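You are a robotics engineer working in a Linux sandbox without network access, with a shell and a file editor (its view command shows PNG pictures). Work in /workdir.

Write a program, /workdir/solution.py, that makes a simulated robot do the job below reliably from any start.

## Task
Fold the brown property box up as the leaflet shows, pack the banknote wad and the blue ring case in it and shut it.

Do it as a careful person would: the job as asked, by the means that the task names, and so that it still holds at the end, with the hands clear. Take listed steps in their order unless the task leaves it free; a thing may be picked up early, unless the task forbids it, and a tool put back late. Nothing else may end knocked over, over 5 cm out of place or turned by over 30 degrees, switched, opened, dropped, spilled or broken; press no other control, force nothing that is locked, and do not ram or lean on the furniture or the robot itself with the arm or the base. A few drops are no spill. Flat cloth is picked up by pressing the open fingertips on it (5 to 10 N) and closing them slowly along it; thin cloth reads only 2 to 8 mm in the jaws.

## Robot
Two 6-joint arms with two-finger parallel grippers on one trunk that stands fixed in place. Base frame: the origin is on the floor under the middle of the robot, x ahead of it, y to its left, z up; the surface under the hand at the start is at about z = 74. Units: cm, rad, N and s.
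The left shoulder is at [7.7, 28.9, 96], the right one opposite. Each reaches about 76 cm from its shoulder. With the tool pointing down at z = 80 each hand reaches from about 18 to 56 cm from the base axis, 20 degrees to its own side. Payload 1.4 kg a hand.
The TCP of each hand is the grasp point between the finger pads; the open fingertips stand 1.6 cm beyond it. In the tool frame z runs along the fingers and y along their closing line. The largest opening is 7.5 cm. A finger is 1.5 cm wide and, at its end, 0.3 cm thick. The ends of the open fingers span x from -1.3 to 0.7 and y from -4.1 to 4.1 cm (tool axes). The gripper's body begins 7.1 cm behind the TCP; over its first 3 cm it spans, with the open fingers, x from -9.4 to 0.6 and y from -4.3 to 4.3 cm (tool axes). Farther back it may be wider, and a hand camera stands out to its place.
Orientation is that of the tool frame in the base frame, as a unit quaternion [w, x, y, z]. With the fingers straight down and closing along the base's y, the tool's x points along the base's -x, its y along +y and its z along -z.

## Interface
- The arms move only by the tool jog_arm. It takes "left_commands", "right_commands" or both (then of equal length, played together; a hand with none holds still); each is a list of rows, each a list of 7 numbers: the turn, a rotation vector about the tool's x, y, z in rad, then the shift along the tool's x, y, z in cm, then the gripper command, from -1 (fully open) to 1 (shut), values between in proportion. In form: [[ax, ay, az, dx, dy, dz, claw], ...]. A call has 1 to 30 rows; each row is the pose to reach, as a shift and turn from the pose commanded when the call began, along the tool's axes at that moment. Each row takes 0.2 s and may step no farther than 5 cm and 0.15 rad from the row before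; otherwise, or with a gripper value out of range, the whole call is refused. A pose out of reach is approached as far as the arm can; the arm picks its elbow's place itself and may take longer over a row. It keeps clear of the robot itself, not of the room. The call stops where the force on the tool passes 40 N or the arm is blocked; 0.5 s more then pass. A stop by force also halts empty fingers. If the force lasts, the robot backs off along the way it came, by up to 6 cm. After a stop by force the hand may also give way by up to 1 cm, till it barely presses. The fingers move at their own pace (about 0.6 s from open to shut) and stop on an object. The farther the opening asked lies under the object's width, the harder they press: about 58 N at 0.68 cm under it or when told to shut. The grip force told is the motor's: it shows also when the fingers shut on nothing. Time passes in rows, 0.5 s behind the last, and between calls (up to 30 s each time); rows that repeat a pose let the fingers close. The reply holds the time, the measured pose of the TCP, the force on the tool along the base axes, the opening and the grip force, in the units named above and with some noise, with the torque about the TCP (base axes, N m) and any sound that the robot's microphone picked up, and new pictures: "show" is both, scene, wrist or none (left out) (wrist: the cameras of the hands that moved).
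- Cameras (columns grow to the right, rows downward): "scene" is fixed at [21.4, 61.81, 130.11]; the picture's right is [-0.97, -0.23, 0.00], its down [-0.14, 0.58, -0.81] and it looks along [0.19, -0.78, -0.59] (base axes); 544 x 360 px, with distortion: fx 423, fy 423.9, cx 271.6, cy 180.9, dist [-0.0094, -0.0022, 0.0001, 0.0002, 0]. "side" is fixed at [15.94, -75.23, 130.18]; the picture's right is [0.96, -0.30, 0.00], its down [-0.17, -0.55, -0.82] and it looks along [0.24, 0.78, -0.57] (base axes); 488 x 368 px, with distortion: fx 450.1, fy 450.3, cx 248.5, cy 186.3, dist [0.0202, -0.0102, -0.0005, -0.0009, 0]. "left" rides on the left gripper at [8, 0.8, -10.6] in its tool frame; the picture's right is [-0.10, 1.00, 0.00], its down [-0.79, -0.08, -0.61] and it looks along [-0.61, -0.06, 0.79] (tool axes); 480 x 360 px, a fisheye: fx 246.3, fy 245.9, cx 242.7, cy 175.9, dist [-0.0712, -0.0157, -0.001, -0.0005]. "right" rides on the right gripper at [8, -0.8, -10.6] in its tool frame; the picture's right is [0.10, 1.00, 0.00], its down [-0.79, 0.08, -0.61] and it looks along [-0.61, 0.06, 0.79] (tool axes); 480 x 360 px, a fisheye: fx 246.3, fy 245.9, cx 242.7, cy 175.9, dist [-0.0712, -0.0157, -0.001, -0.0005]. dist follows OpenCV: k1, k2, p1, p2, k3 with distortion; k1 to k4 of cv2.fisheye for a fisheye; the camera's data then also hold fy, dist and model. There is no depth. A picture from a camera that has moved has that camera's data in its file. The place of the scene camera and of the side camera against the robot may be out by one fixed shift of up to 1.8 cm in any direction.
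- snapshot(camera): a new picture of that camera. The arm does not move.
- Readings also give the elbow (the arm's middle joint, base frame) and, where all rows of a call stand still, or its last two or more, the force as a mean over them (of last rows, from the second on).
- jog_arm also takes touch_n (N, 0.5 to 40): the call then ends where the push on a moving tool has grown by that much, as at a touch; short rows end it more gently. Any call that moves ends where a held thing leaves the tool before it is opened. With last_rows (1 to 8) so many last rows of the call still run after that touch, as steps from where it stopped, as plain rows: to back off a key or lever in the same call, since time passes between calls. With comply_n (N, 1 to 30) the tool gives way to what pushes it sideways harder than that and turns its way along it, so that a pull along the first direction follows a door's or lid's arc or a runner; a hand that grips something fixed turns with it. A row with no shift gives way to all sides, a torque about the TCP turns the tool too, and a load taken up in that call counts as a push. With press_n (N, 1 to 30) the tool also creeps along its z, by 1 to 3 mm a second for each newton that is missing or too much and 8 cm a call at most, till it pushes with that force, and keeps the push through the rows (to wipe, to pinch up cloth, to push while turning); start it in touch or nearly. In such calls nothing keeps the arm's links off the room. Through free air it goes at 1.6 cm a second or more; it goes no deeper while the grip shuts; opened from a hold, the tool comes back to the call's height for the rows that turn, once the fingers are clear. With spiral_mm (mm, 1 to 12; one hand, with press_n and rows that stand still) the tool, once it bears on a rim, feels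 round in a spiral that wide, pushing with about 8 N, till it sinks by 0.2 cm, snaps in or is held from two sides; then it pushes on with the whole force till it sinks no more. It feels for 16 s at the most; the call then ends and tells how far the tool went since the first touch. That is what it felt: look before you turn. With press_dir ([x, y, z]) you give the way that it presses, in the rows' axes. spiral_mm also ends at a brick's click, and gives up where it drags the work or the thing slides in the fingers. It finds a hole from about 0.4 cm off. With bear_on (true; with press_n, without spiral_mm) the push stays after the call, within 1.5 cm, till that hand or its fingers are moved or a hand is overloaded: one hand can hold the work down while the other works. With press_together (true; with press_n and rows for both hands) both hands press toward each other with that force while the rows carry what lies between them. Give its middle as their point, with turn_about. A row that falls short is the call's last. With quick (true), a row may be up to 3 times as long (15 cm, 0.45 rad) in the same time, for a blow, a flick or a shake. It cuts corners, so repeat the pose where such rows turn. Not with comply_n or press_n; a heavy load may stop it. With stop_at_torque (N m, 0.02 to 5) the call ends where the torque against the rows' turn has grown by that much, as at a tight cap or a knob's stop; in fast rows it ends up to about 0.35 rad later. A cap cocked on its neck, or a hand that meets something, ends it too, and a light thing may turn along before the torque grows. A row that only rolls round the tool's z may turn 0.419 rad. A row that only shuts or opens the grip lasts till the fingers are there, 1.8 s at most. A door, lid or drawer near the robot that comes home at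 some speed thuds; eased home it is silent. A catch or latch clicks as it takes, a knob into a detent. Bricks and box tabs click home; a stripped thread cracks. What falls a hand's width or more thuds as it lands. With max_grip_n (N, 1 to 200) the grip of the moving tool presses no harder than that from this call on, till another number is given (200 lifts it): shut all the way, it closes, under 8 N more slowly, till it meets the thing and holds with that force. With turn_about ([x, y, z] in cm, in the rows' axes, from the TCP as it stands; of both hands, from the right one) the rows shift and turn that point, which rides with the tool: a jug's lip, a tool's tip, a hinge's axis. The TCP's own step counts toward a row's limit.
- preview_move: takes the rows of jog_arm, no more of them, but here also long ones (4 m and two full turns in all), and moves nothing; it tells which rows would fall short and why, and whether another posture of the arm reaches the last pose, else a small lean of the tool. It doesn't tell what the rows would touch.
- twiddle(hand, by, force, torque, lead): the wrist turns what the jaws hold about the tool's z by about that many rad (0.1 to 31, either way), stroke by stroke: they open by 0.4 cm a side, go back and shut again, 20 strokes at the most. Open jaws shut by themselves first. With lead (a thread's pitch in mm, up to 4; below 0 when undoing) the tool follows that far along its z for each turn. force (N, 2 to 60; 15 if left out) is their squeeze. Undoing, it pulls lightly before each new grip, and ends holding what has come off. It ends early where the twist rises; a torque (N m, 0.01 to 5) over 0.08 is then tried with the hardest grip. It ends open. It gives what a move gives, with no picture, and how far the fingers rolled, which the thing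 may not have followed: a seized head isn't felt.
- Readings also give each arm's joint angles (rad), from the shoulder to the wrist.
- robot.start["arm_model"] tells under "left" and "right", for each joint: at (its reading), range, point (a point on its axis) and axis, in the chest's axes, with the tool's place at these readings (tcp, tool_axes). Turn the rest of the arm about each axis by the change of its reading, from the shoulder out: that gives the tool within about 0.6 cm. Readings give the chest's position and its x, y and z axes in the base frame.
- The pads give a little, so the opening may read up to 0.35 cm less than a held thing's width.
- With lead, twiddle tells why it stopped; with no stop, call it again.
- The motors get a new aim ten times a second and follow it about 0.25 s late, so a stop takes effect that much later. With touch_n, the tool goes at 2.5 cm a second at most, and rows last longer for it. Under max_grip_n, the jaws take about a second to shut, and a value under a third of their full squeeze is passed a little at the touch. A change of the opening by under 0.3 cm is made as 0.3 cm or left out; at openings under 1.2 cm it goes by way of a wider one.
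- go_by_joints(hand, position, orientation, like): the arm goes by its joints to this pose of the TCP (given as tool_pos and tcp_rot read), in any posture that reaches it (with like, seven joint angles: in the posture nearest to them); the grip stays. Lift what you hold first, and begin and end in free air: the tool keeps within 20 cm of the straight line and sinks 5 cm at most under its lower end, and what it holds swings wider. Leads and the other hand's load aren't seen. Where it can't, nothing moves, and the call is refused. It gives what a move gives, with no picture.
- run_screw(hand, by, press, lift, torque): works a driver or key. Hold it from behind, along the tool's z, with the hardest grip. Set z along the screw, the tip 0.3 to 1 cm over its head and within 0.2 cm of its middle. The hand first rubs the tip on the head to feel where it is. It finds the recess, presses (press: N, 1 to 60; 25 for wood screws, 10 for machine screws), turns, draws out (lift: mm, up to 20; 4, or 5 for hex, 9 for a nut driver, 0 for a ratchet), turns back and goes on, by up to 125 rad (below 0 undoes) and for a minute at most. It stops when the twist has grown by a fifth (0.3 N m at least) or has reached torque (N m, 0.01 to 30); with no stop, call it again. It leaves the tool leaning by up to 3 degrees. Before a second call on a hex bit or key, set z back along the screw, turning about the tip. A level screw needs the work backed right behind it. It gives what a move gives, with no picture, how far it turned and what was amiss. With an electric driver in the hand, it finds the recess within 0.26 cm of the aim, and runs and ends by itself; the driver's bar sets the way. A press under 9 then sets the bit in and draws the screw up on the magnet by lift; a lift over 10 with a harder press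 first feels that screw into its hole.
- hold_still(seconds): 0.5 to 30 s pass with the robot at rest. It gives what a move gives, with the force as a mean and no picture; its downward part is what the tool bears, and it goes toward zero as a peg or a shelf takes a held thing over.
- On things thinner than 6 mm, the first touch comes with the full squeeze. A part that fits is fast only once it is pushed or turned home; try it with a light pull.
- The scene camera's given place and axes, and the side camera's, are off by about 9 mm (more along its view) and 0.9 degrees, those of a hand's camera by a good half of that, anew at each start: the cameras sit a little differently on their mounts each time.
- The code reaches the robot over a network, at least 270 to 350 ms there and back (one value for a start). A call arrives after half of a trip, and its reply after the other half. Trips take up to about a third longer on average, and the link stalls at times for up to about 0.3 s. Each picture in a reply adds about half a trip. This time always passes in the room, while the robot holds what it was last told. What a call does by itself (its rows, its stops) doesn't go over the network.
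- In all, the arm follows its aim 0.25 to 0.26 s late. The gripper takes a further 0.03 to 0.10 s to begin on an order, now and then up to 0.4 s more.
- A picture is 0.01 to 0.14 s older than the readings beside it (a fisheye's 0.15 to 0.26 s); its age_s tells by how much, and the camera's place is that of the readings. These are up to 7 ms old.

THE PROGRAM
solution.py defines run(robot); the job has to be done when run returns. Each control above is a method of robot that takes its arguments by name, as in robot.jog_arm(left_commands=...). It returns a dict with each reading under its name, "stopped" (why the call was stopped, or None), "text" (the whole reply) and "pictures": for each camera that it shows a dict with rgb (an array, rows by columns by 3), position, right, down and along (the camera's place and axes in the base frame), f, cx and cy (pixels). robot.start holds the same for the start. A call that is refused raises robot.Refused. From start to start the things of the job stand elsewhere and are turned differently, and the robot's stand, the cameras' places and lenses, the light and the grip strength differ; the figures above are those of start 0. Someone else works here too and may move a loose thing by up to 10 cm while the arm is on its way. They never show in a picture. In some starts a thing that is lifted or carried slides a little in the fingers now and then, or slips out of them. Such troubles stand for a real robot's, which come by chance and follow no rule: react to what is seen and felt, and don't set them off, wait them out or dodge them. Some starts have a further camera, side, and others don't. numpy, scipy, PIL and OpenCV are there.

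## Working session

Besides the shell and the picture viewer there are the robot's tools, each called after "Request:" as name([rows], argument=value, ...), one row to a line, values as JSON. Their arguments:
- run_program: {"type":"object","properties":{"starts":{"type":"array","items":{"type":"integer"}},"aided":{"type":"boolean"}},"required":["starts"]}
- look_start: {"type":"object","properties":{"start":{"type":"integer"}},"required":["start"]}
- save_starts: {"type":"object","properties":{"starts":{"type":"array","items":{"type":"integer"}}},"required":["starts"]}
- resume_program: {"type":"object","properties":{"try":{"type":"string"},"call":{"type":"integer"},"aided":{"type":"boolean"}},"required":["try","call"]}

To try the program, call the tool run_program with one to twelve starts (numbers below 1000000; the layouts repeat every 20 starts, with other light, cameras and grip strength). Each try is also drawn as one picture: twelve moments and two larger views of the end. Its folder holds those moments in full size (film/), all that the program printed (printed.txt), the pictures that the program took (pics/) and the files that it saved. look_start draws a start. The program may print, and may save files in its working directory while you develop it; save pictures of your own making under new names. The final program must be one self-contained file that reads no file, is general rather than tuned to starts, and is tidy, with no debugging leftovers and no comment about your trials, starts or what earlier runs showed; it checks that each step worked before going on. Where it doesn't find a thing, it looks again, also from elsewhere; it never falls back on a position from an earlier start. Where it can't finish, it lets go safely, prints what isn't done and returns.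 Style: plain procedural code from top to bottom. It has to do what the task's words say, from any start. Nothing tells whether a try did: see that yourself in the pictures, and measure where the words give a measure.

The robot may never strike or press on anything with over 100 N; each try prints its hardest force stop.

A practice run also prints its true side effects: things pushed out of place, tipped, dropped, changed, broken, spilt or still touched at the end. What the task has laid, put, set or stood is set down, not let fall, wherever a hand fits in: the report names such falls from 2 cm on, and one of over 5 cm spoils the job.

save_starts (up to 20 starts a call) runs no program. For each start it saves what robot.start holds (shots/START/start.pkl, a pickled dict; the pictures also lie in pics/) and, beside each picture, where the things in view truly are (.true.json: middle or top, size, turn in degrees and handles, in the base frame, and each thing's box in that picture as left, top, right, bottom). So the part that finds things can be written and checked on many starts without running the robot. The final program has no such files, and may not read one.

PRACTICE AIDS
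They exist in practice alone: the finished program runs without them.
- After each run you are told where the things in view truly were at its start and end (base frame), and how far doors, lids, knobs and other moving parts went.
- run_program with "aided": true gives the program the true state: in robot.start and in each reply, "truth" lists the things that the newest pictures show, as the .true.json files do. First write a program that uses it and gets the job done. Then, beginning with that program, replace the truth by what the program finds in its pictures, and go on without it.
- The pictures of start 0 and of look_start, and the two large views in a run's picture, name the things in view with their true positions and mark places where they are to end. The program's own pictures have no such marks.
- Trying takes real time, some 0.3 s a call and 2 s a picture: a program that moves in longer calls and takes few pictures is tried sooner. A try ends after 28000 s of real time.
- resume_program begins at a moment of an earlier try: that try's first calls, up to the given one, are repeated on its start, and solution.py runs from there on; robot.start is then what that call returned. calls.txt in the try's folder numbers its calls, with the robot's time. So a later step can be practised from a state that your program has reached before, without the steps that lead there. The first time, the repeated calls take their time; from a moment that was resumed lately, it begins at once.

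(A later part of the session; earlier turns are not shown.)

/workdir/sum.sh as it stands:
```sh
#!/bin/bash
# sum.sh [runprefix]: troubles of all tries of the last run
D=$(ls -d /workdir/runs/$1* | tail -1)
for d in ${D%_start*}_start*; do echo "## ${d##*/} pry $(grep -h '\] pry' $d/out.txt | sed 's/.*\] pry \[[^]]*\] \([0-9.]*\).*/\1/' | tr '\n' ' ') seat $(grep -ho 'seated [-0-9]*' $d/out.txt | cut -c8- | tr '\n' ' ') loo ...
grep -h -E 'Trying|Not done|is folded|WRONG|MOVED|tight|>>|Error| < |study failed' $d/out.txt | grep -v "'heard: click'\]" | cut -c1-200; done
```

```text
truly, parts that move: brown property box right inner wall turns from 90 (shut) to 0 (open) degrees: -0 at the start, -0 to 110.1 on the way, 92.2 at the end; brown property box right front ear turns from 90 (shut) to 0 (open) degrees: -0 at the start, -0 to 171.9 on the way, 89.4 at the end; brown property box right wall top turns from 90 (shut) to 0 (open) degrees: -0 at the start, -0.3 to 88.8 on the way, 87 at the end; brown property box right outer wall turns from 90 (shut) to 0 (open) degrees: -0 at the start, -0.1 to 90.6 on the way, 89.5 at the end; brown property box right back ear turns from 90 (shut) to 0 (open) degrees: 0 at the start, -23.4 to 171.7 on the way, 89.4 at the end; brown property box front wall turns from 90 (shut) to 0 (open) degrees: 0 at the start, 0 to 89.5 on the way, 89.1 at the end; brown property box right lid wing turns from 90 (shut) to 0 (open) degrees: 0 at the start, -0.1 to 172 on the way, 103.3 at the end; brown property box back wall turns from 90 (shut) to 0 (open) degrees: -0 at the start, -0 to 151.5 on the way, 91.4 at the end

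start 303: the program ran to its end; ended at 1126 s after 522 calls; force stops 0; side effects: none; picture: runs/079_start303/film.png
truly, at the start (base frame, cm): brown property box middle [27.3, -19.1, 74.1], turned -101.0 degrees; banknote wad middle [36.7, 18.0, 74.9], turned 76.0 degrees; brown property box inside top [27.7, -19.1, 74.2], turned -101.0 degrees; blue ring case middle [39.6, -41.8, 75.2], turned 79.0 degrees; brown property box right back ear middle [32.3, -30.7, 74.1], turned to 0.0 degrees (shut 90.0, open 0.0); brown property box left inner wall middle [30.6, -2.9, 74.1], turned to -0.0 degrees (shut 90.0, open 0.0); brown property box left wall top middle [30.1, -5.5, 74.1], turned to -0.0 degrees (shut 90.0, open 0.0); brown property box right outer wall middle [25.2, -29.9, 74.1], turned to -0.0 degrees (shut 90.0, open 0.0); brown property box right wall top middle [24.6, -32.6, 74.1], turned to -0.0 degrees (shut 90.0, open 0.0); brown property box left outer wall middle [29.5, -8.2, 74.1], turned to -0.0 degrees (shut 90.0, open 0.0); brown property box left front ear middle [22.3, -7.4, 74.1], turned to -0.0 degrees (shut 90.0, open 0.0); brown property box right inner wall middle [24.1, -35.2, 74.1], turned to -0.0 degrees (shut 90.0, open 0.0); brown property box right lid wing middle [39.9, -31.4, 74.1], turned to 0.0 degrees (shut 90.0, open 0.0); brown property box back wall middle [34.6, -20.5, 74.1], turned to -0.0 degrees (shut 90.0, open 0.0); brown property box right front ear middle [18.2, -27.9, 74.1], turned to -0.0 degrees (shut 90.0, open 0.0); brown property box left back ear middle [36.4, -10.3, 74.1], turned to 0.0 degrees (shut 90.0, open 0.0)
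truly, at the end (base frame, cm): brown property box middle [41.9, 5.0, 74.1], turned -77.0 degrees; brown property box inside top [42.3, 5.1, 74.2], turned -77.0 degrees; brown property box left wall top middle [40.0, 13.2, 79.1], turned to 92.4 degrees (shut 90.0, open 0.0); brown property box left outer wall middle [40.0, 13.4, 76.6], turned to 89.5 degrees (shut 90.0, open 0.0); brown property box left inner wall middle [40.1, 12.9, 76.7], turned to 86.8 degrees (shut 90.0, open 0.0); brown property box left lid wing middle [40.2, 12.1, 77.1], turned to 103.2 degrees (shut 90.0, open 0.0); brown property box lid middle [41.9, 5.0, 78.9], turned to 91.4 degrees (shut 90.0, open 0.0); brown property box front wall middle [37.1, 3.9, 76.6], turned to 89.3 degrees (shut 90.0, open 0.0); brown property box tuck flap middle [37.3, 3.9, 76.5], turned to 88.0 degrees (shut 90.0, open 0.0); brown property box right wall top middle [43.8, -3.2, 79.1], turned to 90.3 degrees (shut 90.0, open 0.0); brown property box right outer wall middle [43.8, -3.4, 76.6], turned to 89.5 degrees (shut 90.0, open 0.0); brown property box back wall middle [46.6, 6.1, 76.6], turned to 91.1 degrees (shut 90.0, open 0.0); brown property box right inner wall middle [43.7, -2.9, 76.7], turned to 88.9 degrees (shut 90.0, open 0.0); property box leaflet middle [65.5, -8.6, 87.3], turned -98.0 degrees
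truly, parts that move: brown property box right back ear turns from 90 (shut) to 0 (open) degrees: 0 at the start, -24.4 to 165.6 on the way, 89.4 at the end; brown property box left inner wall turns from 90 (shut) to 0 (open) degrees: -0 at the start, -0.1 to 108.3 on the way, 86.8 at the end; brown property box left wall top turns from 90 (shut) to 0 (open) degrees: -0 at the start, -0 to 103 on the way, 92.4 at the end; brown property box right outer wall turns from 90 (shut) to 0 (open) degrees: -0 at the start, -0.9 to 90.6 on the way, 89.5 at the end; brown property box right wall top turns from 90 (shut) to 0 (open) degrees: -0 at the start, -0.4 to 93.6 on the way, 90.3 at the end; brown property box left outer wall turns from 90 (shut) to 0 (open) degrees: -0 at the start, -0 to 90.6 on the way, 89.5 at the end; brown property box left front ear turns from 90 (shut) to 0 (open) degrees: -0 at the start, -0 to 169.3 on the way, 89.4 at the end; brown property box right inner wall turns from 90 (shut) to 0 (open) degrees: -0 at the start, -0 to 111.9 on the way, 88.9 at the end

start 300: the program ran to its end; ended at 968 s after 450 calls; force stops 0; side effects: none; picture: runs/079_start300/film.png
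truly, at the start (base frame, cm): brown property box middle [30.4, -4.3, 74.1], turned -96.0 degrees; banknote wad middle [39.2, 22.2, 74.9], turned 134.0 degrees; brown property box inside top [30.8, -4.4, 74.2], turned -96.0 degrees; blue ring case middle [37.3, -38.3, 75.2], turned 83.0 degrees; brown property box right inner wall middle [28.5, -20.7, 74.1], turned to -0.0 degrees (shut 90.0, open 0.0); brown property box right wall top middle [28.8, -18.1, 74.1], turned to -0.0 degrees (shut 90.0, open 0.0); brown property box right outer wall middle [29.1, -15.4, 74.1], turned to -0.0 degrees (shut 90.0, open 0.0); brown property box right back ear middle [36.3, -15.5, 74.1], turned to 0.0 degrees (shut 90.0, open 0.0); brown property box left front ear middle [24.4, 6.8, 74.1], turned to -0.0 degrees (shut 90.0, open 0.0); brown property box left outer wall middle [31.6, 6.7, 74.1], turned to -0.0 degrees (shut 90.0, open 0.0); brown property box left wall top middle [31.9, 9.4, 74.1], turned to -0.0 degrees (shut 90.0, open 0.0); brown property box right front ear middle [22.1, -13.9, 74.1], turned to -0.0 degrees (shut 90.0, open 0.0); brown property box left inner wall middle [32.2, 12.0, 74.1], turned to -0.0 degrees (shut 90.0, open 0.0); brown property box right lid wing middle [43.9, -15.5, 74.1], turned to 0.0 degrees (shut 90.0, open 0.0); brown property box front wall middle [23.1, -3.5, 74.1], turned to 0.0 degrees (shut 90.0, open 0.0); brown property box left back ear middle [38.7, 5.2, 74.1], turned to 0.0 degrees (shut 90.0, open 0.0)
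truly, at the end (base frame, cm): brown property box left wall top middle [38.7, 13.0, 79.1], turned to 91.7 degrees (shut 90.0, open 0.0); brown property box left outer wall middle [38.6, 13.2, 76.6], turned to 89.5 degrees (shut 90.0, open 0.0); brown property box left lid wing middle [38.9, 11.9, 77.1], turned to 103.3 degrees (shut 90.0, open 0.0); brown property box lid middle [40.7, 4.8, 78.9], turned to 91.5 degrees (shut 90.0, open 0.0); brown property box front wall middle [36.0, 3.7, 76.6], turned to 89.3 degrees (shut 90.0, open 0.0); brown property box tuck flap middle [36.2, 3.7, 76.5], turned to 88.0 degrees (shut 90.0, open 0.0); brown property box right wall top middle [42.7, -3.3, 79.1], turned to 94.9 degrees (shut 90.0, open 0.0); brown property box back wall middle [45.4, 6.0, 76.6], turned to 91.0 degrees (shut 90.0, open 0.0); brown property box right outer wall middle [42.8, -3.5, 76.6], turned to 89.5 degrees (shut 90.0, open 0.0); brown property box right inner wall middle [42.6, -3.0, 76.6], turned to 84.2 degrees (shut 90.0, open 0.0); property box leaflet middle [67.1, -8.8, 87.3], turned -96.0 degrees
truly, parts that move: brown property box right inner wall turns from 90 (shut) to 0 (open) degrees: -0 at the start, -0 to 109.3 on the way, 84.2 at the end; brown property box right wall top turns from 90 (shut) to 0 (open) degrees: -0 at the start, -0.3 to 96.7 on the way, 94.9 at the end; brown property box right outer wall turns from 90 (shut) to 0 (open) degrees: -0 at the start, -0 to 90.6 on the way, 89.5 at the end; brown property box right back ear turns from 90 (shut) to 0 (open) degrees: 0 at the start, -23.7 to 172 on the way, 89.4 at the end; brown property box left front ear turns from 90 (shut) to 0 (open) degrees: -0 at the start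, -0 to 170.7 on the way, 89.4 at the end; brown property box left outer wall turns from 90 (shut) to 0 (open) degrees: -0 at the start, -0 to 90.6 on the way, 89.5 at the end; brown property box left wall top turns from 90 (shut) to 0 (open) degrees: -0 at the start, -0 to 103.3 on the way, 91.7 at the end; brown property box right front ear turns from 90 (shut) to 0 (open) degrees: -0 at the start, -0 to 171.9 on the way, 89.4 at the end

start 319: the program ran to its end; ended at 1012 s after 474 calls; force stops 0; side effects: none; picture: runs/079_start319/film.png
truly, at the start (base frame, cm): brown property box middle [33.8, 8.6, 74.1], turned -126.0 degrees; banknote wad middle [46.7, 34.5, 74.9], turned -122.0 degrees; brown property box inside top [34.1, 8.4, 74.2], turned -126.0 degrees; blue ring case middle [39.9, -29.4, 75.2], turned 78.0 degrees; brown property box right inner wall middle [24.0, -4.6, 74.1], turned to -0.0 degrees (shut 90.0, open 0.0); brown property box right wall top middle [25.6, -2.5, 74.1], turned to -0.0 degrees (shut 90.0, open 0.0); brown property box right outer wall middle [27.2, -0.3, 74.1], turned to -0.0 degrees (shut 90.0, open 0.0); brown property box right back ear middle [33.4, -4.0, 74.1], turned to 0.0 degrees (shut 90.0, open 0.0); brown property box right lid wing middle [39.9, -7.8, 74.1], turned to 0.0 degrees (shut 90.0, open 0.0); brown property box right front ear middle [21.8, 4.5, 74.1], turned to -0.0 degrees (shut 90.0, open 0.0); brown property box back wall middle [39.7, 4.3, 74.1], turned to -0.0 degrees (shut 90.0, open 0.0); brown property box lid middle [45.5, 0.0, 74.1], turned to -0.0 degrees (shut 90.0, open 0.0); brown property box front wall middle [27.9, 13.0, 74.1], turned to 0.0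 degrees (shut 90.0, open 0.0); brown property box tuck flap middle [51.1, -4.2, 74.1], turned to -0.0 degrees (shut 90.0, open 0.0); brown property box left back ear middle [45.7, 12.8, 74.1], turned to 0.0 degrees (shut 90.0, open 0.0); brown property box left outer wall middle [40.4, 17.6, 74.1], turned to -0.0 degrees (shut 90.0, open 0.0)
truly, at the end (base frame, cm): brown property box left wall top middle [39.7, 12.1, 79.1], turned to 94.2 degrees (shut 90.0, open 0.0); brown property box left outer wall middle [39.7, 12.3, 76.6], turned to 89.5 degrees (shut 90.0, open 0.0); brown property box left inner wall middle [39.8, 11.8, 76.6], turned to 85.0 degrees (shut 90.0, open 0.0); brown property box left lid wing middle [39.9, 11.0, 77.1], turned to 103.3 degrees (shut 90.0, open 0.0); brown property box lid middle [41.6, 3.9, 78.9], turned to 91.1 degrees (shut 90.0, open 0.0); brown property box front wall middle [36.9, 2.8, 76.6], turned to 89.1 degrees (shut 90.0, open 0.0); brown property box tuck flap middle [37.1, 2.8, 76.5], turned to 88.3 degrees (shut 90.0, open 0.0); brown property box right wall top middle [43.6, -4.2, 79.1], turned to 91.6 degrees (shut 90.0, open 0.0); brown property box right outer wall middle [43.6, -4.5, 76.6], turned to 89.5 degrees (shut 90.0, open 0.0); brown property box back wall middle [46.3, 5.0, 76.6], turned to 91.3 degrees (shut 90.0, open 0.0); brown property box right inner wall middle [43.5, -4.0, 76.7], turned to 87.6 degrees (shut 90.0, open 0.0)
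truly, parts that move: brown property box right inner wall turns from 90 (shut) to 0 (open) degrees: -0 at the start, -0 to 107.7 on the way, 87.6 at the end; brown property box right wall top turns from 90 (shut) to 0 (open) degrees: -0 at the start, -0.3 to 95.6 on the way, 91.6 at the end; brown property box right outer wall turns from 90 (shut) to 0 (open) degrees: -0 at the start, -0 to 90.9 on the way, 89.5 at the end; brown property box right back ear turns from 90 (shut) to 0 (open) degrees: 0 at the start, -24.4 to 172 on the way, 89.4 at the end; brown property box right lid wing turns from 90 (shut) to 0 (open) degrees: 0 at the start, -0.5 to 172 on the way, 103.3 at the end; brown property box right front ear turns from 90 (shut) to 0 (open) degrees: -0 at the start, -0 to 171.4 on the way, 89.4 at the end; brown property box back wall turns from 90 (shut) to 0 (open) degrees: -0 at the start, -0 to 152 on the way, 91.3 at the end; brown property box lid turns from 90 (shut) to 0 (open) degrees: -0 at the start, -2.4 to 91.1 on the way, 91.1 at the end

start 313: the program ran to its end; ended at 1043 s after 468 calls; force stops 0; side effects: none; picture: runs/079_start313/film.png
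truly, at the start (base frame, cm): brown property box middle [31.1, -2.1, 74.1], turned -105.0 degrees; banknote wad middle [44.8, 27.8, 74.9], turned 92.0 degrees; brown property box inside top [31.5, -2.2, 74.2], turned -105.0 degrees; blue ring case middle [43.9, -28.7, 75.2], turned 85.0 degrees; brown property box right inner wall middle [26.9, -18.0, 74.1], turned to -0.0 degrees (shut 90.0, open 0.0); brown property box left inner wall middle [35.3, 13.9, 74.1], turned to -0.0 degrees (shut 90.0, open 0.0); brown property box right wall top middle [27.6, -15.5, 74.1], turned to -0.0 degrees (shut 90.0, open 0.0); brown property box left wall top middle [34.6, 11.3, 74.1], turned to -0.0 degrees (shut 90.0, open 0.0); brown property box left front ear middle [26.8, 9.8, 74.1], turned to -0.0 degrees (shut 90.0, open 0.0); brown property box right outer wall middle [28.3, -12.8, 74.1], turned to -0.0 degrees (shut 90.0, open 0.0); brown property box right back ear middle [35.4, -14.0, 74.1], turned to 0.0 degrees (shut 90.0, open 0.0); brown property box left outer wall middle [33.9, 8.7, 74.1], turned to -0.0 degrees (shut 90.0, open 0.0)
truly, at the end (base frame, cm): brown property box inside top [42.1, 4.3, 74.2], turned -77.0 degrees; brown property box left wall top middle [39.8, 12.3, 79.1], turned to 91.8 degrees (shut 90.0, open 0.0); brown property box left outer wall middle [39.7, 12.6, 76.6], turned to 89.5 degrees (shut 90.0, open 0.0); brown property box left inner wall middle [39.8, 12.1, 76.7], turned to 87.4 degrees (shut 90.0, open 0.0); brown property box left lid wing middle [39.9, 11.3, 77.1], turned to 103.3 degrees (shut 90.0, open 0.0); brown property box lid middle [41.7, 4.2, 78.9], turned to 91.2 degrees (shut 90.0, open 0.0); brown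 property box front wall middle [36.9, 3.1, 76.6], turned to 89.2 degrees (shut 90.0, open 0.0); brown property box tuck flap middle [37.1, 3.1, 76.5], turned to 88.3 degrees (shut 90.0, open 0.0); brown property box right wall top middle [43.6, -4.0, 79.1], turned to 93.9 degrees (shut 90.0, open 0.0); brown property box right outer wall middle [43.6, -4.2, 76.6], turned to 89.5 degrees (shut 90.0, open 0.0); brown property box right inner wall middle [43.5, -3.7, 76.6], turned to 85.2 degrees (shut 90.0, open 0.0)
truly, parts that move: brown property box right inner wall turns from 90 (shut) to 0 (open) degrees: -0 at the start, -0 to 108.2 on the way, 85.2 at the end; brown property box left inner wall turns from 90 (shut) to 0 (open) degrees: -0 at the start, -0 to 108.1 on the way, 87.4 at the end; brown property box right wall top turns from 90 (shut) to 0 (open) degrees: -0 at the start, -0.3 to 95.6 on the way, 93.9 at the end; brown property box left wall top turns from 90 (shut) to 0 (open) degrees: -0 at the start, -0 to 103.1 on the way, 91.8 at the end; brown property box left front ear turns from 90 (shut) to 0 (open) degrees: -0 at the start, -0 to 170.2 on the way, 89.4 at the end; brown property box right outer wall turns from 90 (shut) to 0 (open) degrees: -0 at the start, -0.1 to 90.6 on the way, 89.5 at the end; brown property box right back ear turns from 90 (shut) to 0 (open) degrees: 0 at the start, -22.4 to 171.4 on the way, 89.4 at the end; brown property box left outer wall turns from 90 (shut) to 0 (open) degrees: -0 at the start, -0 to 90.6 on the way, 89.5 at the end

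start 302: the program ran to its end; ended at 1012 s after 456 calls; force stops 0; side effects: none; picture: runs/079_start302/film.png
truly, at the start (base frame, cm): brown property box middle [42.1, -11.2, 74.1], turned -115.0 degrees; banknote wad middle [58.1, 13.2, 74.9], turned 170.0 degrees; brown property box inside top [42.5, -11.4, 74.2], turned -115.0 degrees; blue ring case middle [55.9, -44.2, 75.2], turned 71.0 degrees; brown property box right inner wall middle [35.2, -26.2, 74.1], turned to -0.0 degrees (shut 90.0, open 0.0); brown property box right wall top middle [36.3, -23.8, 74.1], turned to -0.0 degrees (shut 90.0, open 0.0); brown property box right outer wall middle [37.5, -21.3, 74.1], turned to -0.0 degrees (shut 90.0, open 0.0); brown property box right front ear middle [31.2, -17.7, 74.1], turned to -0.0 degrees (shut 90.0, open 0.0); brown property box right back ear middle [44.3, -23.7, 74.1], turned to 0.0 degrees (shut 90.0, open 0.0)
truly, at the end (base frame, cm): brown property box left wall top middle [39.1, 12.5, 79.1], turned to 89.7 degrees (shut 90.0, open 0.0); brown property box left outer wall middle [39.1, 12.7, 76.6], turned to 89.5 degrees (shut 90.0, open 0.0); brown property box left inner wall middle [39.2, 12.2, 76.7], turned to 89.5 degrees (shut 90.0, open 0.0); brown property box left lid wing middle [39.4, 11.5, 77.1], turned to 103.3 degrees (shut 90.0, open 0.0); brown property box lid middle [41.3, 4.4, 78.9], turned to 91.5 degrees (shut 90.0, open 0.0); brown property box front wall middle [36.5, 3.2, 76.6], turned to 89.3 degrees (shut 90.0, open 0.0); brown property box tuck flap middle [36.7, 3.2, 76.5], turned to 88.0 degrees (shut 90.0, open 0.0); brown property box right wall top middle [43.4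, -3.7, 79.1], turned to 93.3 degrees (shut 90.0, open 0.0); brown property box back wall middle [45.9, 5.6, 76.6], turned to 91.0 degrees (shut 90.0, open 0.0); brown property box right outer wall middle [43.4, -3.9, 76.6], turned to 89.5 degrees (shut 90.0, open 0.0); brown property box right inner wall middle [43.3, -3.4, 76.6], turned to 85.8 degrees (shut 90.0, open 0.0)
truly, parts that move: brown property box right inner wall turns from 90 (shut) to 0 (open) degrees: -0 at the start, -0 to 111.2 on the way, 85.8 at the end; brown property box right wall top turns from 90 (shut) to 0 (open) degrees: -0 at the start, -0.3 to 95.1 on the way, 93.3 at the end; brown property box right outer wall turns from 90 (shut) to 0 (open) degrees: -0 at the start, -0 to 90.6 on the way, 89.5 at the end; brown property box right front ear turns from 90 (shut) to 0 (open) degrees: -0 at the start, -0 to 170.1 on the way, 89.4 at the end; brown property box right back ear turns from 90 (shut) to 0 (open) degrees: 0 at the start, -23 to 170.1 on the way, 89.4 at the end; brown property box front wall turns from 90 (shut) to 0 (open) degrees: 0 at the start, -0.1 to 89.5 on the way, 89.3 at the end; brown property box back wall turns from 90 (shut) to 0 (open) degrees: -0 at the start, -0 to 151.5 on the way, 91 at the end; brown property box left front ear turns from 90 (shut) to 0 (open) degrees: -0 at the start, -0 to 171.5 on the way, 89.4 at the end

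start 309: the program ran to its end; ended at 1098 s after 500 calls; force stops 0; side effects: none; picture: runs/079_start309/film.png
truly, at the start (base frame, cm): brown property box middle [38.4, 13.7, 74.1], turned -89.0 degrees; banknote wad middle [43.9, 34.0, 75.0], turned -23.0 degrees; brown property box inside top [38.8, 13.7, 74.2], turned -89.0 degrees; blue ring case middle [50.2, -18.7, 75.2], turned 117.0 degrees; brown property box left inner wall middle [38.0, 30.2, 74.1], turned to -0.1 degrees (shut 90.0, open 0.0); brown property box left front ear middle [31.0, 23.9, 74.1], turned to -0.0 degrees (shut 90.0, open 0.0); brown property box left wall top middle [38.1, 27.5, 74.1], turned to -0.2 degrees (shut 90.0, open 0.0); brown property box left outer wall middle [38.2, 24.8, 74.1], turned to 0.1 degrees (shut 90.0, open 0.0); brown property box right inner wall middle [38.8, -2.8, 74.1], turned to 0.0 degrees (shut 90.0, open 0.0)
truly, at the end (base frame, cm): brown property box left wall top middle [39.3, 12.4, 79.1], turned to 92.4 degrees (shut 90.0, open 0.0); brown property box left outer wall middle [39.3, 12.6, 76.6], turned to 89.5 degrees (shut 90.0, open 0.0); brown property box left inner wall middle [39.4, 12.1, 76.7], turned to 86.7 degrees (shut 90.0, open 0.0); brown property box left lid wing middle [39.5, 11.4, 77.1], turned to 103.3 degrees (shut 90.0, open 0.0); brown property box lid middle [41.2, 4.2, 78.9], turned to 91.2 degrees (shut 90.0, open 0.0); brown property box front wall middle [36.4, 3.2, 76.6], turned to 89.2 degrees (shut 90.0, open 0.0); brown property box tuck flap middle [36.6, 3.2, 76.5], turned to 88.3 degrees (shut 90.0, open 0.0); brown property box right wall top middle [43.0, -4.0, 79.1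], turned to 90.3 degrees (shut 90.0, open 0.0); brown property box right outer wall middle [43.0, -4.2, 76.6], turned to 89.5 degrees (shut 90.0, open 0.0); brown property box right inner wall middle [42.9, -3.7, 76.7], turned to 88.9 degrees (shut 90.0, open 0.0)
truly, parts that move: brown property box left inner wall turns from 90 (shut) to 0 (open) degrees: -0.1 at the start, -0.1 to 106.6 on the way, 86.7 at the end; brown property box left front ear turns from 90 (shut) to 0 (open) degrees: -0 at the start, -0 to 166.4 on the way, 89.4 at the end; brown property box left wall top turns from 90 (shut) to 0 (open) degrees: -0.2 at the start, -0.2 to 103.3 on the way, 92.4 at the end; brown property box left outer wall turns from 90 (shut) to 0 (open) degrees: 0.1 at the start, -0 to 90.6 on the way, 89.5 at the end; brown property box right inner wall turns from 90 (shut) to 0 (open) degrees: 0 at the start, 0 to 108.4 on the way, 88.9 at the end; brown property box front wall turns from 90 (shut) to 0 (open) degrees: -0 at the start, -0 to 89.5 on the way, 89.2 at the end; brown property box left back ear turns from 90 (shut) to 0 (open) degrees: 0 at the start, -23.8 to 171.9 on the way, 89.9 at the end; brown property box right front ear turns from 90 (shut) to 0 (open) degrees: -0 at the start, -0 to 171.5 on the way, 89.4 at the end

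start 310: the program ran to its end; ended at 1020 s after 474 calls; force stops 0; side effects: none; picture: runs/079_start310/film.png
truly, at the start (base frame, cm): brown property box middle [40.6, -7.8, 74.1], turned -108.0 degrees; banknote wad middle [50.8, 20.9, 74.9], turned 100.0 degrees; brown property box inside top [41.0, -7.9, 74.2], turned -108.0 degrees; blue ring case middle [49.7, -38.1, 75.2], turned 87.0 degrees; brown property box right front ear middle [30.5, -15.4, 74.1], turned to -0.0 degrees (shut 90.0, open 0.0); brown property box right outer wall middle [37.1, -18.3, 74.1], turned to -0.0 degrees (shut 90.0, open 0.0); brown property box right wall top middle [36.3, -20.9, 74.1], turned to -0.0 degrees (shut 90.0, open 0.0); brown property box right inner wall middle [35.4, -23.5, 74.1], turned to -0.0 degrees (shut 90.0, open 0.0); brown property box front wall middle [33.7, -5.5, 74.1], turned to 0.0 degrees (shut 90.0, open 0.0); brown property box right back ear middle [44.1, -19.9, 74.1], turned to 0.0 degrees (shut 90.0, open 0.0); brown property box back wall middle [47.6, -10.1, 74.1], turned to -0.0 degrees (shut 90.0, open 0.0); brown property box left front ear middle [37.0, 4.3, 74.1], turned to -0.0 degrees (shut 90.0, open 0.0); brown property box right lid wing middle [51.6, -21.5, 74.1], turned to 0.0 degrees (shut 90.0, open 0.0); brown property box left outer wall middle [44.1, 2.7, 74.1], turned to -0.0 degrees (shut 90.0, open 0.0); brown property box lid middle [54.4, -12.4, 74.1], turned to -0.0 degrees (shut 90.0, open 0.0); brown property box left wall top middle [44.9, 5.3, 74.1], turned to -0.0 degrees (shut 90.0, open 0.0)
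truly, at the end (base frame, cm): brown property box left wall top middle [39.6, 12.4, 79.1], turned to 91.3 degrees (shut 90.0, open 0.0); brown property box left outer wall middle [39.6, 12.6, 76.6], turned to 89.5 degrees (shut 90.0, open 0.0); brown property box left lid wing middle [39.8, 11.3, 77.1], turned to 103.3 degrees (shut 90.0, open 0.0); brown property box lid middle [41.4, 4.2, 78.9], turned to 91.1 degrees (shut 90.0, open 0.0); brown property box front wall middle [36.7, 3.1, 76.6], turned to 89.1 degrees (shut 90.0, open 0.0); brown property box tuck flap middle [36.9, 3.1, 76.5], turned to 88.4 degrees (shut 90.0, open 0.0); brown property box right wall top middle [43.2, -4.0, 79.1], turned to 92.3 degrees (shut 90.0, open 0.0); brown property box right outer wall middle [43.3, -4.2, 76.6], turned to 89.5 degrees (shut 90.0, open 0.0); brown property box right inner wall middle [43.2, -3.7, 76.7], turned to 86.9 degrees (shut 90.0, open 0.0)
truly, parts that move: brown property box right front ear turns from 90 (shut) to 0 (open) degrees: -0 at the start, -0 to 171.8 on the way, 89.4 at the end; brown property box right outer wall turns from 90 (shut) to 0 (open) degrees: -0 at the start, -0.1 to 90.6 on the way, 89.5 at the end; brown property box right wall top turns from 90 (shut) to 0 (open) degrees: -0 at the start, -0.2 to 94 on the way, 92.3 at the end; brown property box right inner wall turns from 90 (shut) to 0 (open) degrees: -0 at the start, -0 to 109.1 on the way, 86.9 at the end; brown property box front wall turns from 90 (shut) to 0 (open) degrees: 0 at the start, 0 to 89.5 on the way, 89.1 at the end; brown property box right back ear turns from 90 (shut) to 0 (open) degrees: 0 at the start, -20.9 to 172 on the way, 89.4 at the end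; brown property box back wall turns from 90 (shut) to 0 (open) degrees: -0 at the start, -0 to 150.8 on the way, 91.4 at the end; brown property box left front ear turns from 90 (shut) to 0 (open) degrees: -0 at the start, -0 to 168.2 on the way, 89.4 at the end

start 311: the program ran to its end; ended at 999 s after 462 calls; force stops 0; side effects: none; picture: runs/079_start311/film.png
truly, at the start (base frame, cm): brown property box middle [37.8, -10.2, 74.1], turned -91.0 degrees; banknote wad middle [52.8, 23.2, 74.9], turned -58.0 degrees; brown property box inside top [38.2, -10.2, 74.2], turned -91.0 degrees; blue ring case middle [45.7, -34.1, 75.2], turned 108.0 degrees; brown property box right inner wall middle [37.4, -26.7, 74.1], turned to -0.0 degrees (shut 90.0, open 0.0); brown property box right wall top middle [37.5, -24.0, 74.1], turned to -0.0 degrees (shut 90.0, open 0.0); brown property box right front ear middle [30.4, -20.5, 74.1], turned to -0.0 degrees (shut 90.0, open 0.0); brown property box right outer wall middle [37.6, -21.3, 74.1], turned to -0.0 degrees (shut 90.0, open 0.0); brown property box right back ear middle [44.7, -20.8, 74.1], turned to 0.0 degrees (shut 90.0, open 0.0)
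truly, at the end (base frame, cm): brown property box left wall top middle [39.1, 13.0, 79.1], turned to 90.2 degrees (shut 90.0, open 0.0); brown property box left outer wall middle [39.0, 13.2, 76.6], turned to 89.5 degrees (shut 90.0, open 0.0); brown property box left lid wing middle [39.3, 11.9, 77.1], turned to 103.3 degrees (shut 90.0, open 0.0); brown property box lid middle [41.1, 4.8, 78.9], turned to 91.5 degrees (shut 90.0, open 0.0); brown property box front wall middle [36.4, 3.6, 76.6], turned to 89.3 degrees (shut 90.0, open 0.0); brown property box right wall top middle [43.1, -3.3, 79.1], turned to 88.0 degrees (shut 90.0, open 0.0); brown property box right outer wall middle [43.2, -3.5, 76.6], turned to 89.4 degrees (shut 90.0, open 0.0); brown property box right inner wall middle [43.1, -3.0, 76.7], turned to 91.1 degrees (shut 90.0, open 0.0)
truly, parts that move: brown property box right inner wall turns from 90 (shut) to 0 (open) degrees: -0 at the start, -0 to 117 on the way, 91.1 at the end; brown property box right wall top turns from 90 (shut) to 0 (open) degrees: -0 at the start, -0.3 to 93.3 on the way, 88 at the end; brown property box right front ear turns from 90 (shut) to 0 (open) degrees: -0 at the start, -0 to 171.2 on the way, 89.4 at the end; brown property box right outer wall turns from 90 (shut) to 0 (open) degrees: -0 at the start, -0 to 90.6 on the way, 89.4 at the end; brown property box right back ear turns from 90 (shut) to 0 (open) degrees: 0 at the start, -22.1 to 172 on the way, 89.4 at the end; brown property box front wall turns from 90 (shut) to 0 (open) degrees: 0 at the start, 0 to 89.5 on the way, 89.3 at the end; brown property box left inner wall turns from 90 (shut) to 0 (open) degrees: -0 at the start, -0 to 109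 on the way, 88.9 at the end; brown property box back wall turns from 90 (shut) to 0 (open) degrees: -0 at the start, -0 to 151.1 on the way, 91 at the end
```

```bash
cd /workdir && cp -r src old/src_079 && ./sum.sh | sed 's/; the commanded pose.*//' | uniq | head -70; for d in runs/079*; do echo -n "${d##*/} "; sed -n '/before raise_back/,/before roll_side_l/p' $d/out.txt | grep -v 'see q' | grep -o -E " back=[-0-9.]+" | sed 's/back=//' | tr -d '\n'; echo; done
```

```text
## 079_start300 pry 37  seat -14 0  looks 26 minq 0.86
The box is folded, packed and shut.
## 079_start302 pry 32  seat -14 0  looks 26 minq 0.87
The box is folded, packed and shut.
## 079_start303 pry 37  seat -14 -19 -19 -19 0  looks 31 minq 0.73
[298] >> ['stopped in row 1 (right hand): the held thing left the tool
Trying to roll the left wall in: the left wall did not click home.
The box is folded, packed and shut.
## 079_start307 pry 37  seat -14 0  looks 26 minq 0.81
The box is folded, packed and shut.
## 079_start308 pry 22 18  seat -14 -14  looks 27 minq 0.80
[350] >> ['stopped in row 2 (left hand): the force on the tool passed its limit at 40 N (the readings are from after the stop)
Trying to roll the left wall in: a move was cut short.
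[350] play:375 < go:393 < seat_tab:1782 < roll_side:1800
[360] see q0.82 front=87~1 back=89~1 LO=88~1 LT=77~11 LI=101~11 LFE=95~2 LBE=96~2 LW=1~2 RFE=115~9 err [ 0.16 -0.23  0.15] LT-17 LI+16 WRONG
The box is folded, packed and shut.
## 079_start309 pry 15 15 18  seat -14 -14  looks 28 minq 0.84
The box is folded, packed and shut.
## 079_start310 pry 22 22  seat -14 -7  looks 27 minq 0.79
The box is folded, packed and shut.
## 079_start311 pry 32  seat -14 0  looks 26 minq 0.86
The box is folded, packed and shut.
## 079_start313 pry 37  seat -14 0  looks 26 minq 0.87
The box is folded, packed and shut.
## 079_start315 pry 22 37  seat -14 0  looks 28 minq 0.84
The box is folded, packed and shut.
## 079_start316 pry 22 18  seat -14 0  looks 27 minq 0.79
The box is folded, packed and shut.
## 079_start319 pry 37  seat -14 -14  looks 26 minq 0.87
The box is folded, packed and shut.
079_start300  22.7 152 84.3 86.5 84.2 73.3 72.1 77.1 81.6 79.9 83 81.9 83.2 84.2 88
079_start302  22.8 152 84.9 86.5 84.9 73.8 72.7 77.8 80.6 78.2 80.3 81.9 82.9 83.8 87.9
079_start303  22.9 151 84.3 86.6 84.2 73.2 71.9 76.8 80.4 79.5 76.5 75.5 76.5 80.7 81.8 83 88
079_start307  23.1 150 83.7 86.6 83.1 72.4 80.3 79.4 78.2 82 84.6 80.8 81.8 83 87.9
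079_start308  21 151 84.2 86.9 83.6 72.8 79.7 82.2 78.9 78.1 81.4 82.6 83.6 87.9
079_start309  21.8 152 84.3 85.4 83.7 73.4 72.2 78.4 81.7 80.4 77 76.1 79.5 81.2 82.2 83.4 87.9
079_start310  22.2 151 84.2 85.8 83.7 73.1 76.3 80.1 78.4 82.8 85.9 81.4 82.7 83.6 88
079_start311  23.5 151 84.2 87.1 84.2 73.4 72.4 77.3 81.3 82.4 84.7 82 83.2 84.1 88
079_start313  23.4 151 84.9 86.6 84.9 73.7 72.2 76.9 78.2 81.1 83.1 82.1 83.2 84.3 87.9
079_start315  22.7 152 84.3 73.1 76.9 78.4 79.8 81 82.1 87.9
079_start316  23 151 84.3 86.4 84.2 73.1 77.1 82.3 81 78.4 77.3 79.8 81.6 82.6 83.8 88
079_start319  22.7 152 84.9 87.1 84.9 73.4 77.2 82.1 83.8 82.3 83.4 84.5 87.9
```

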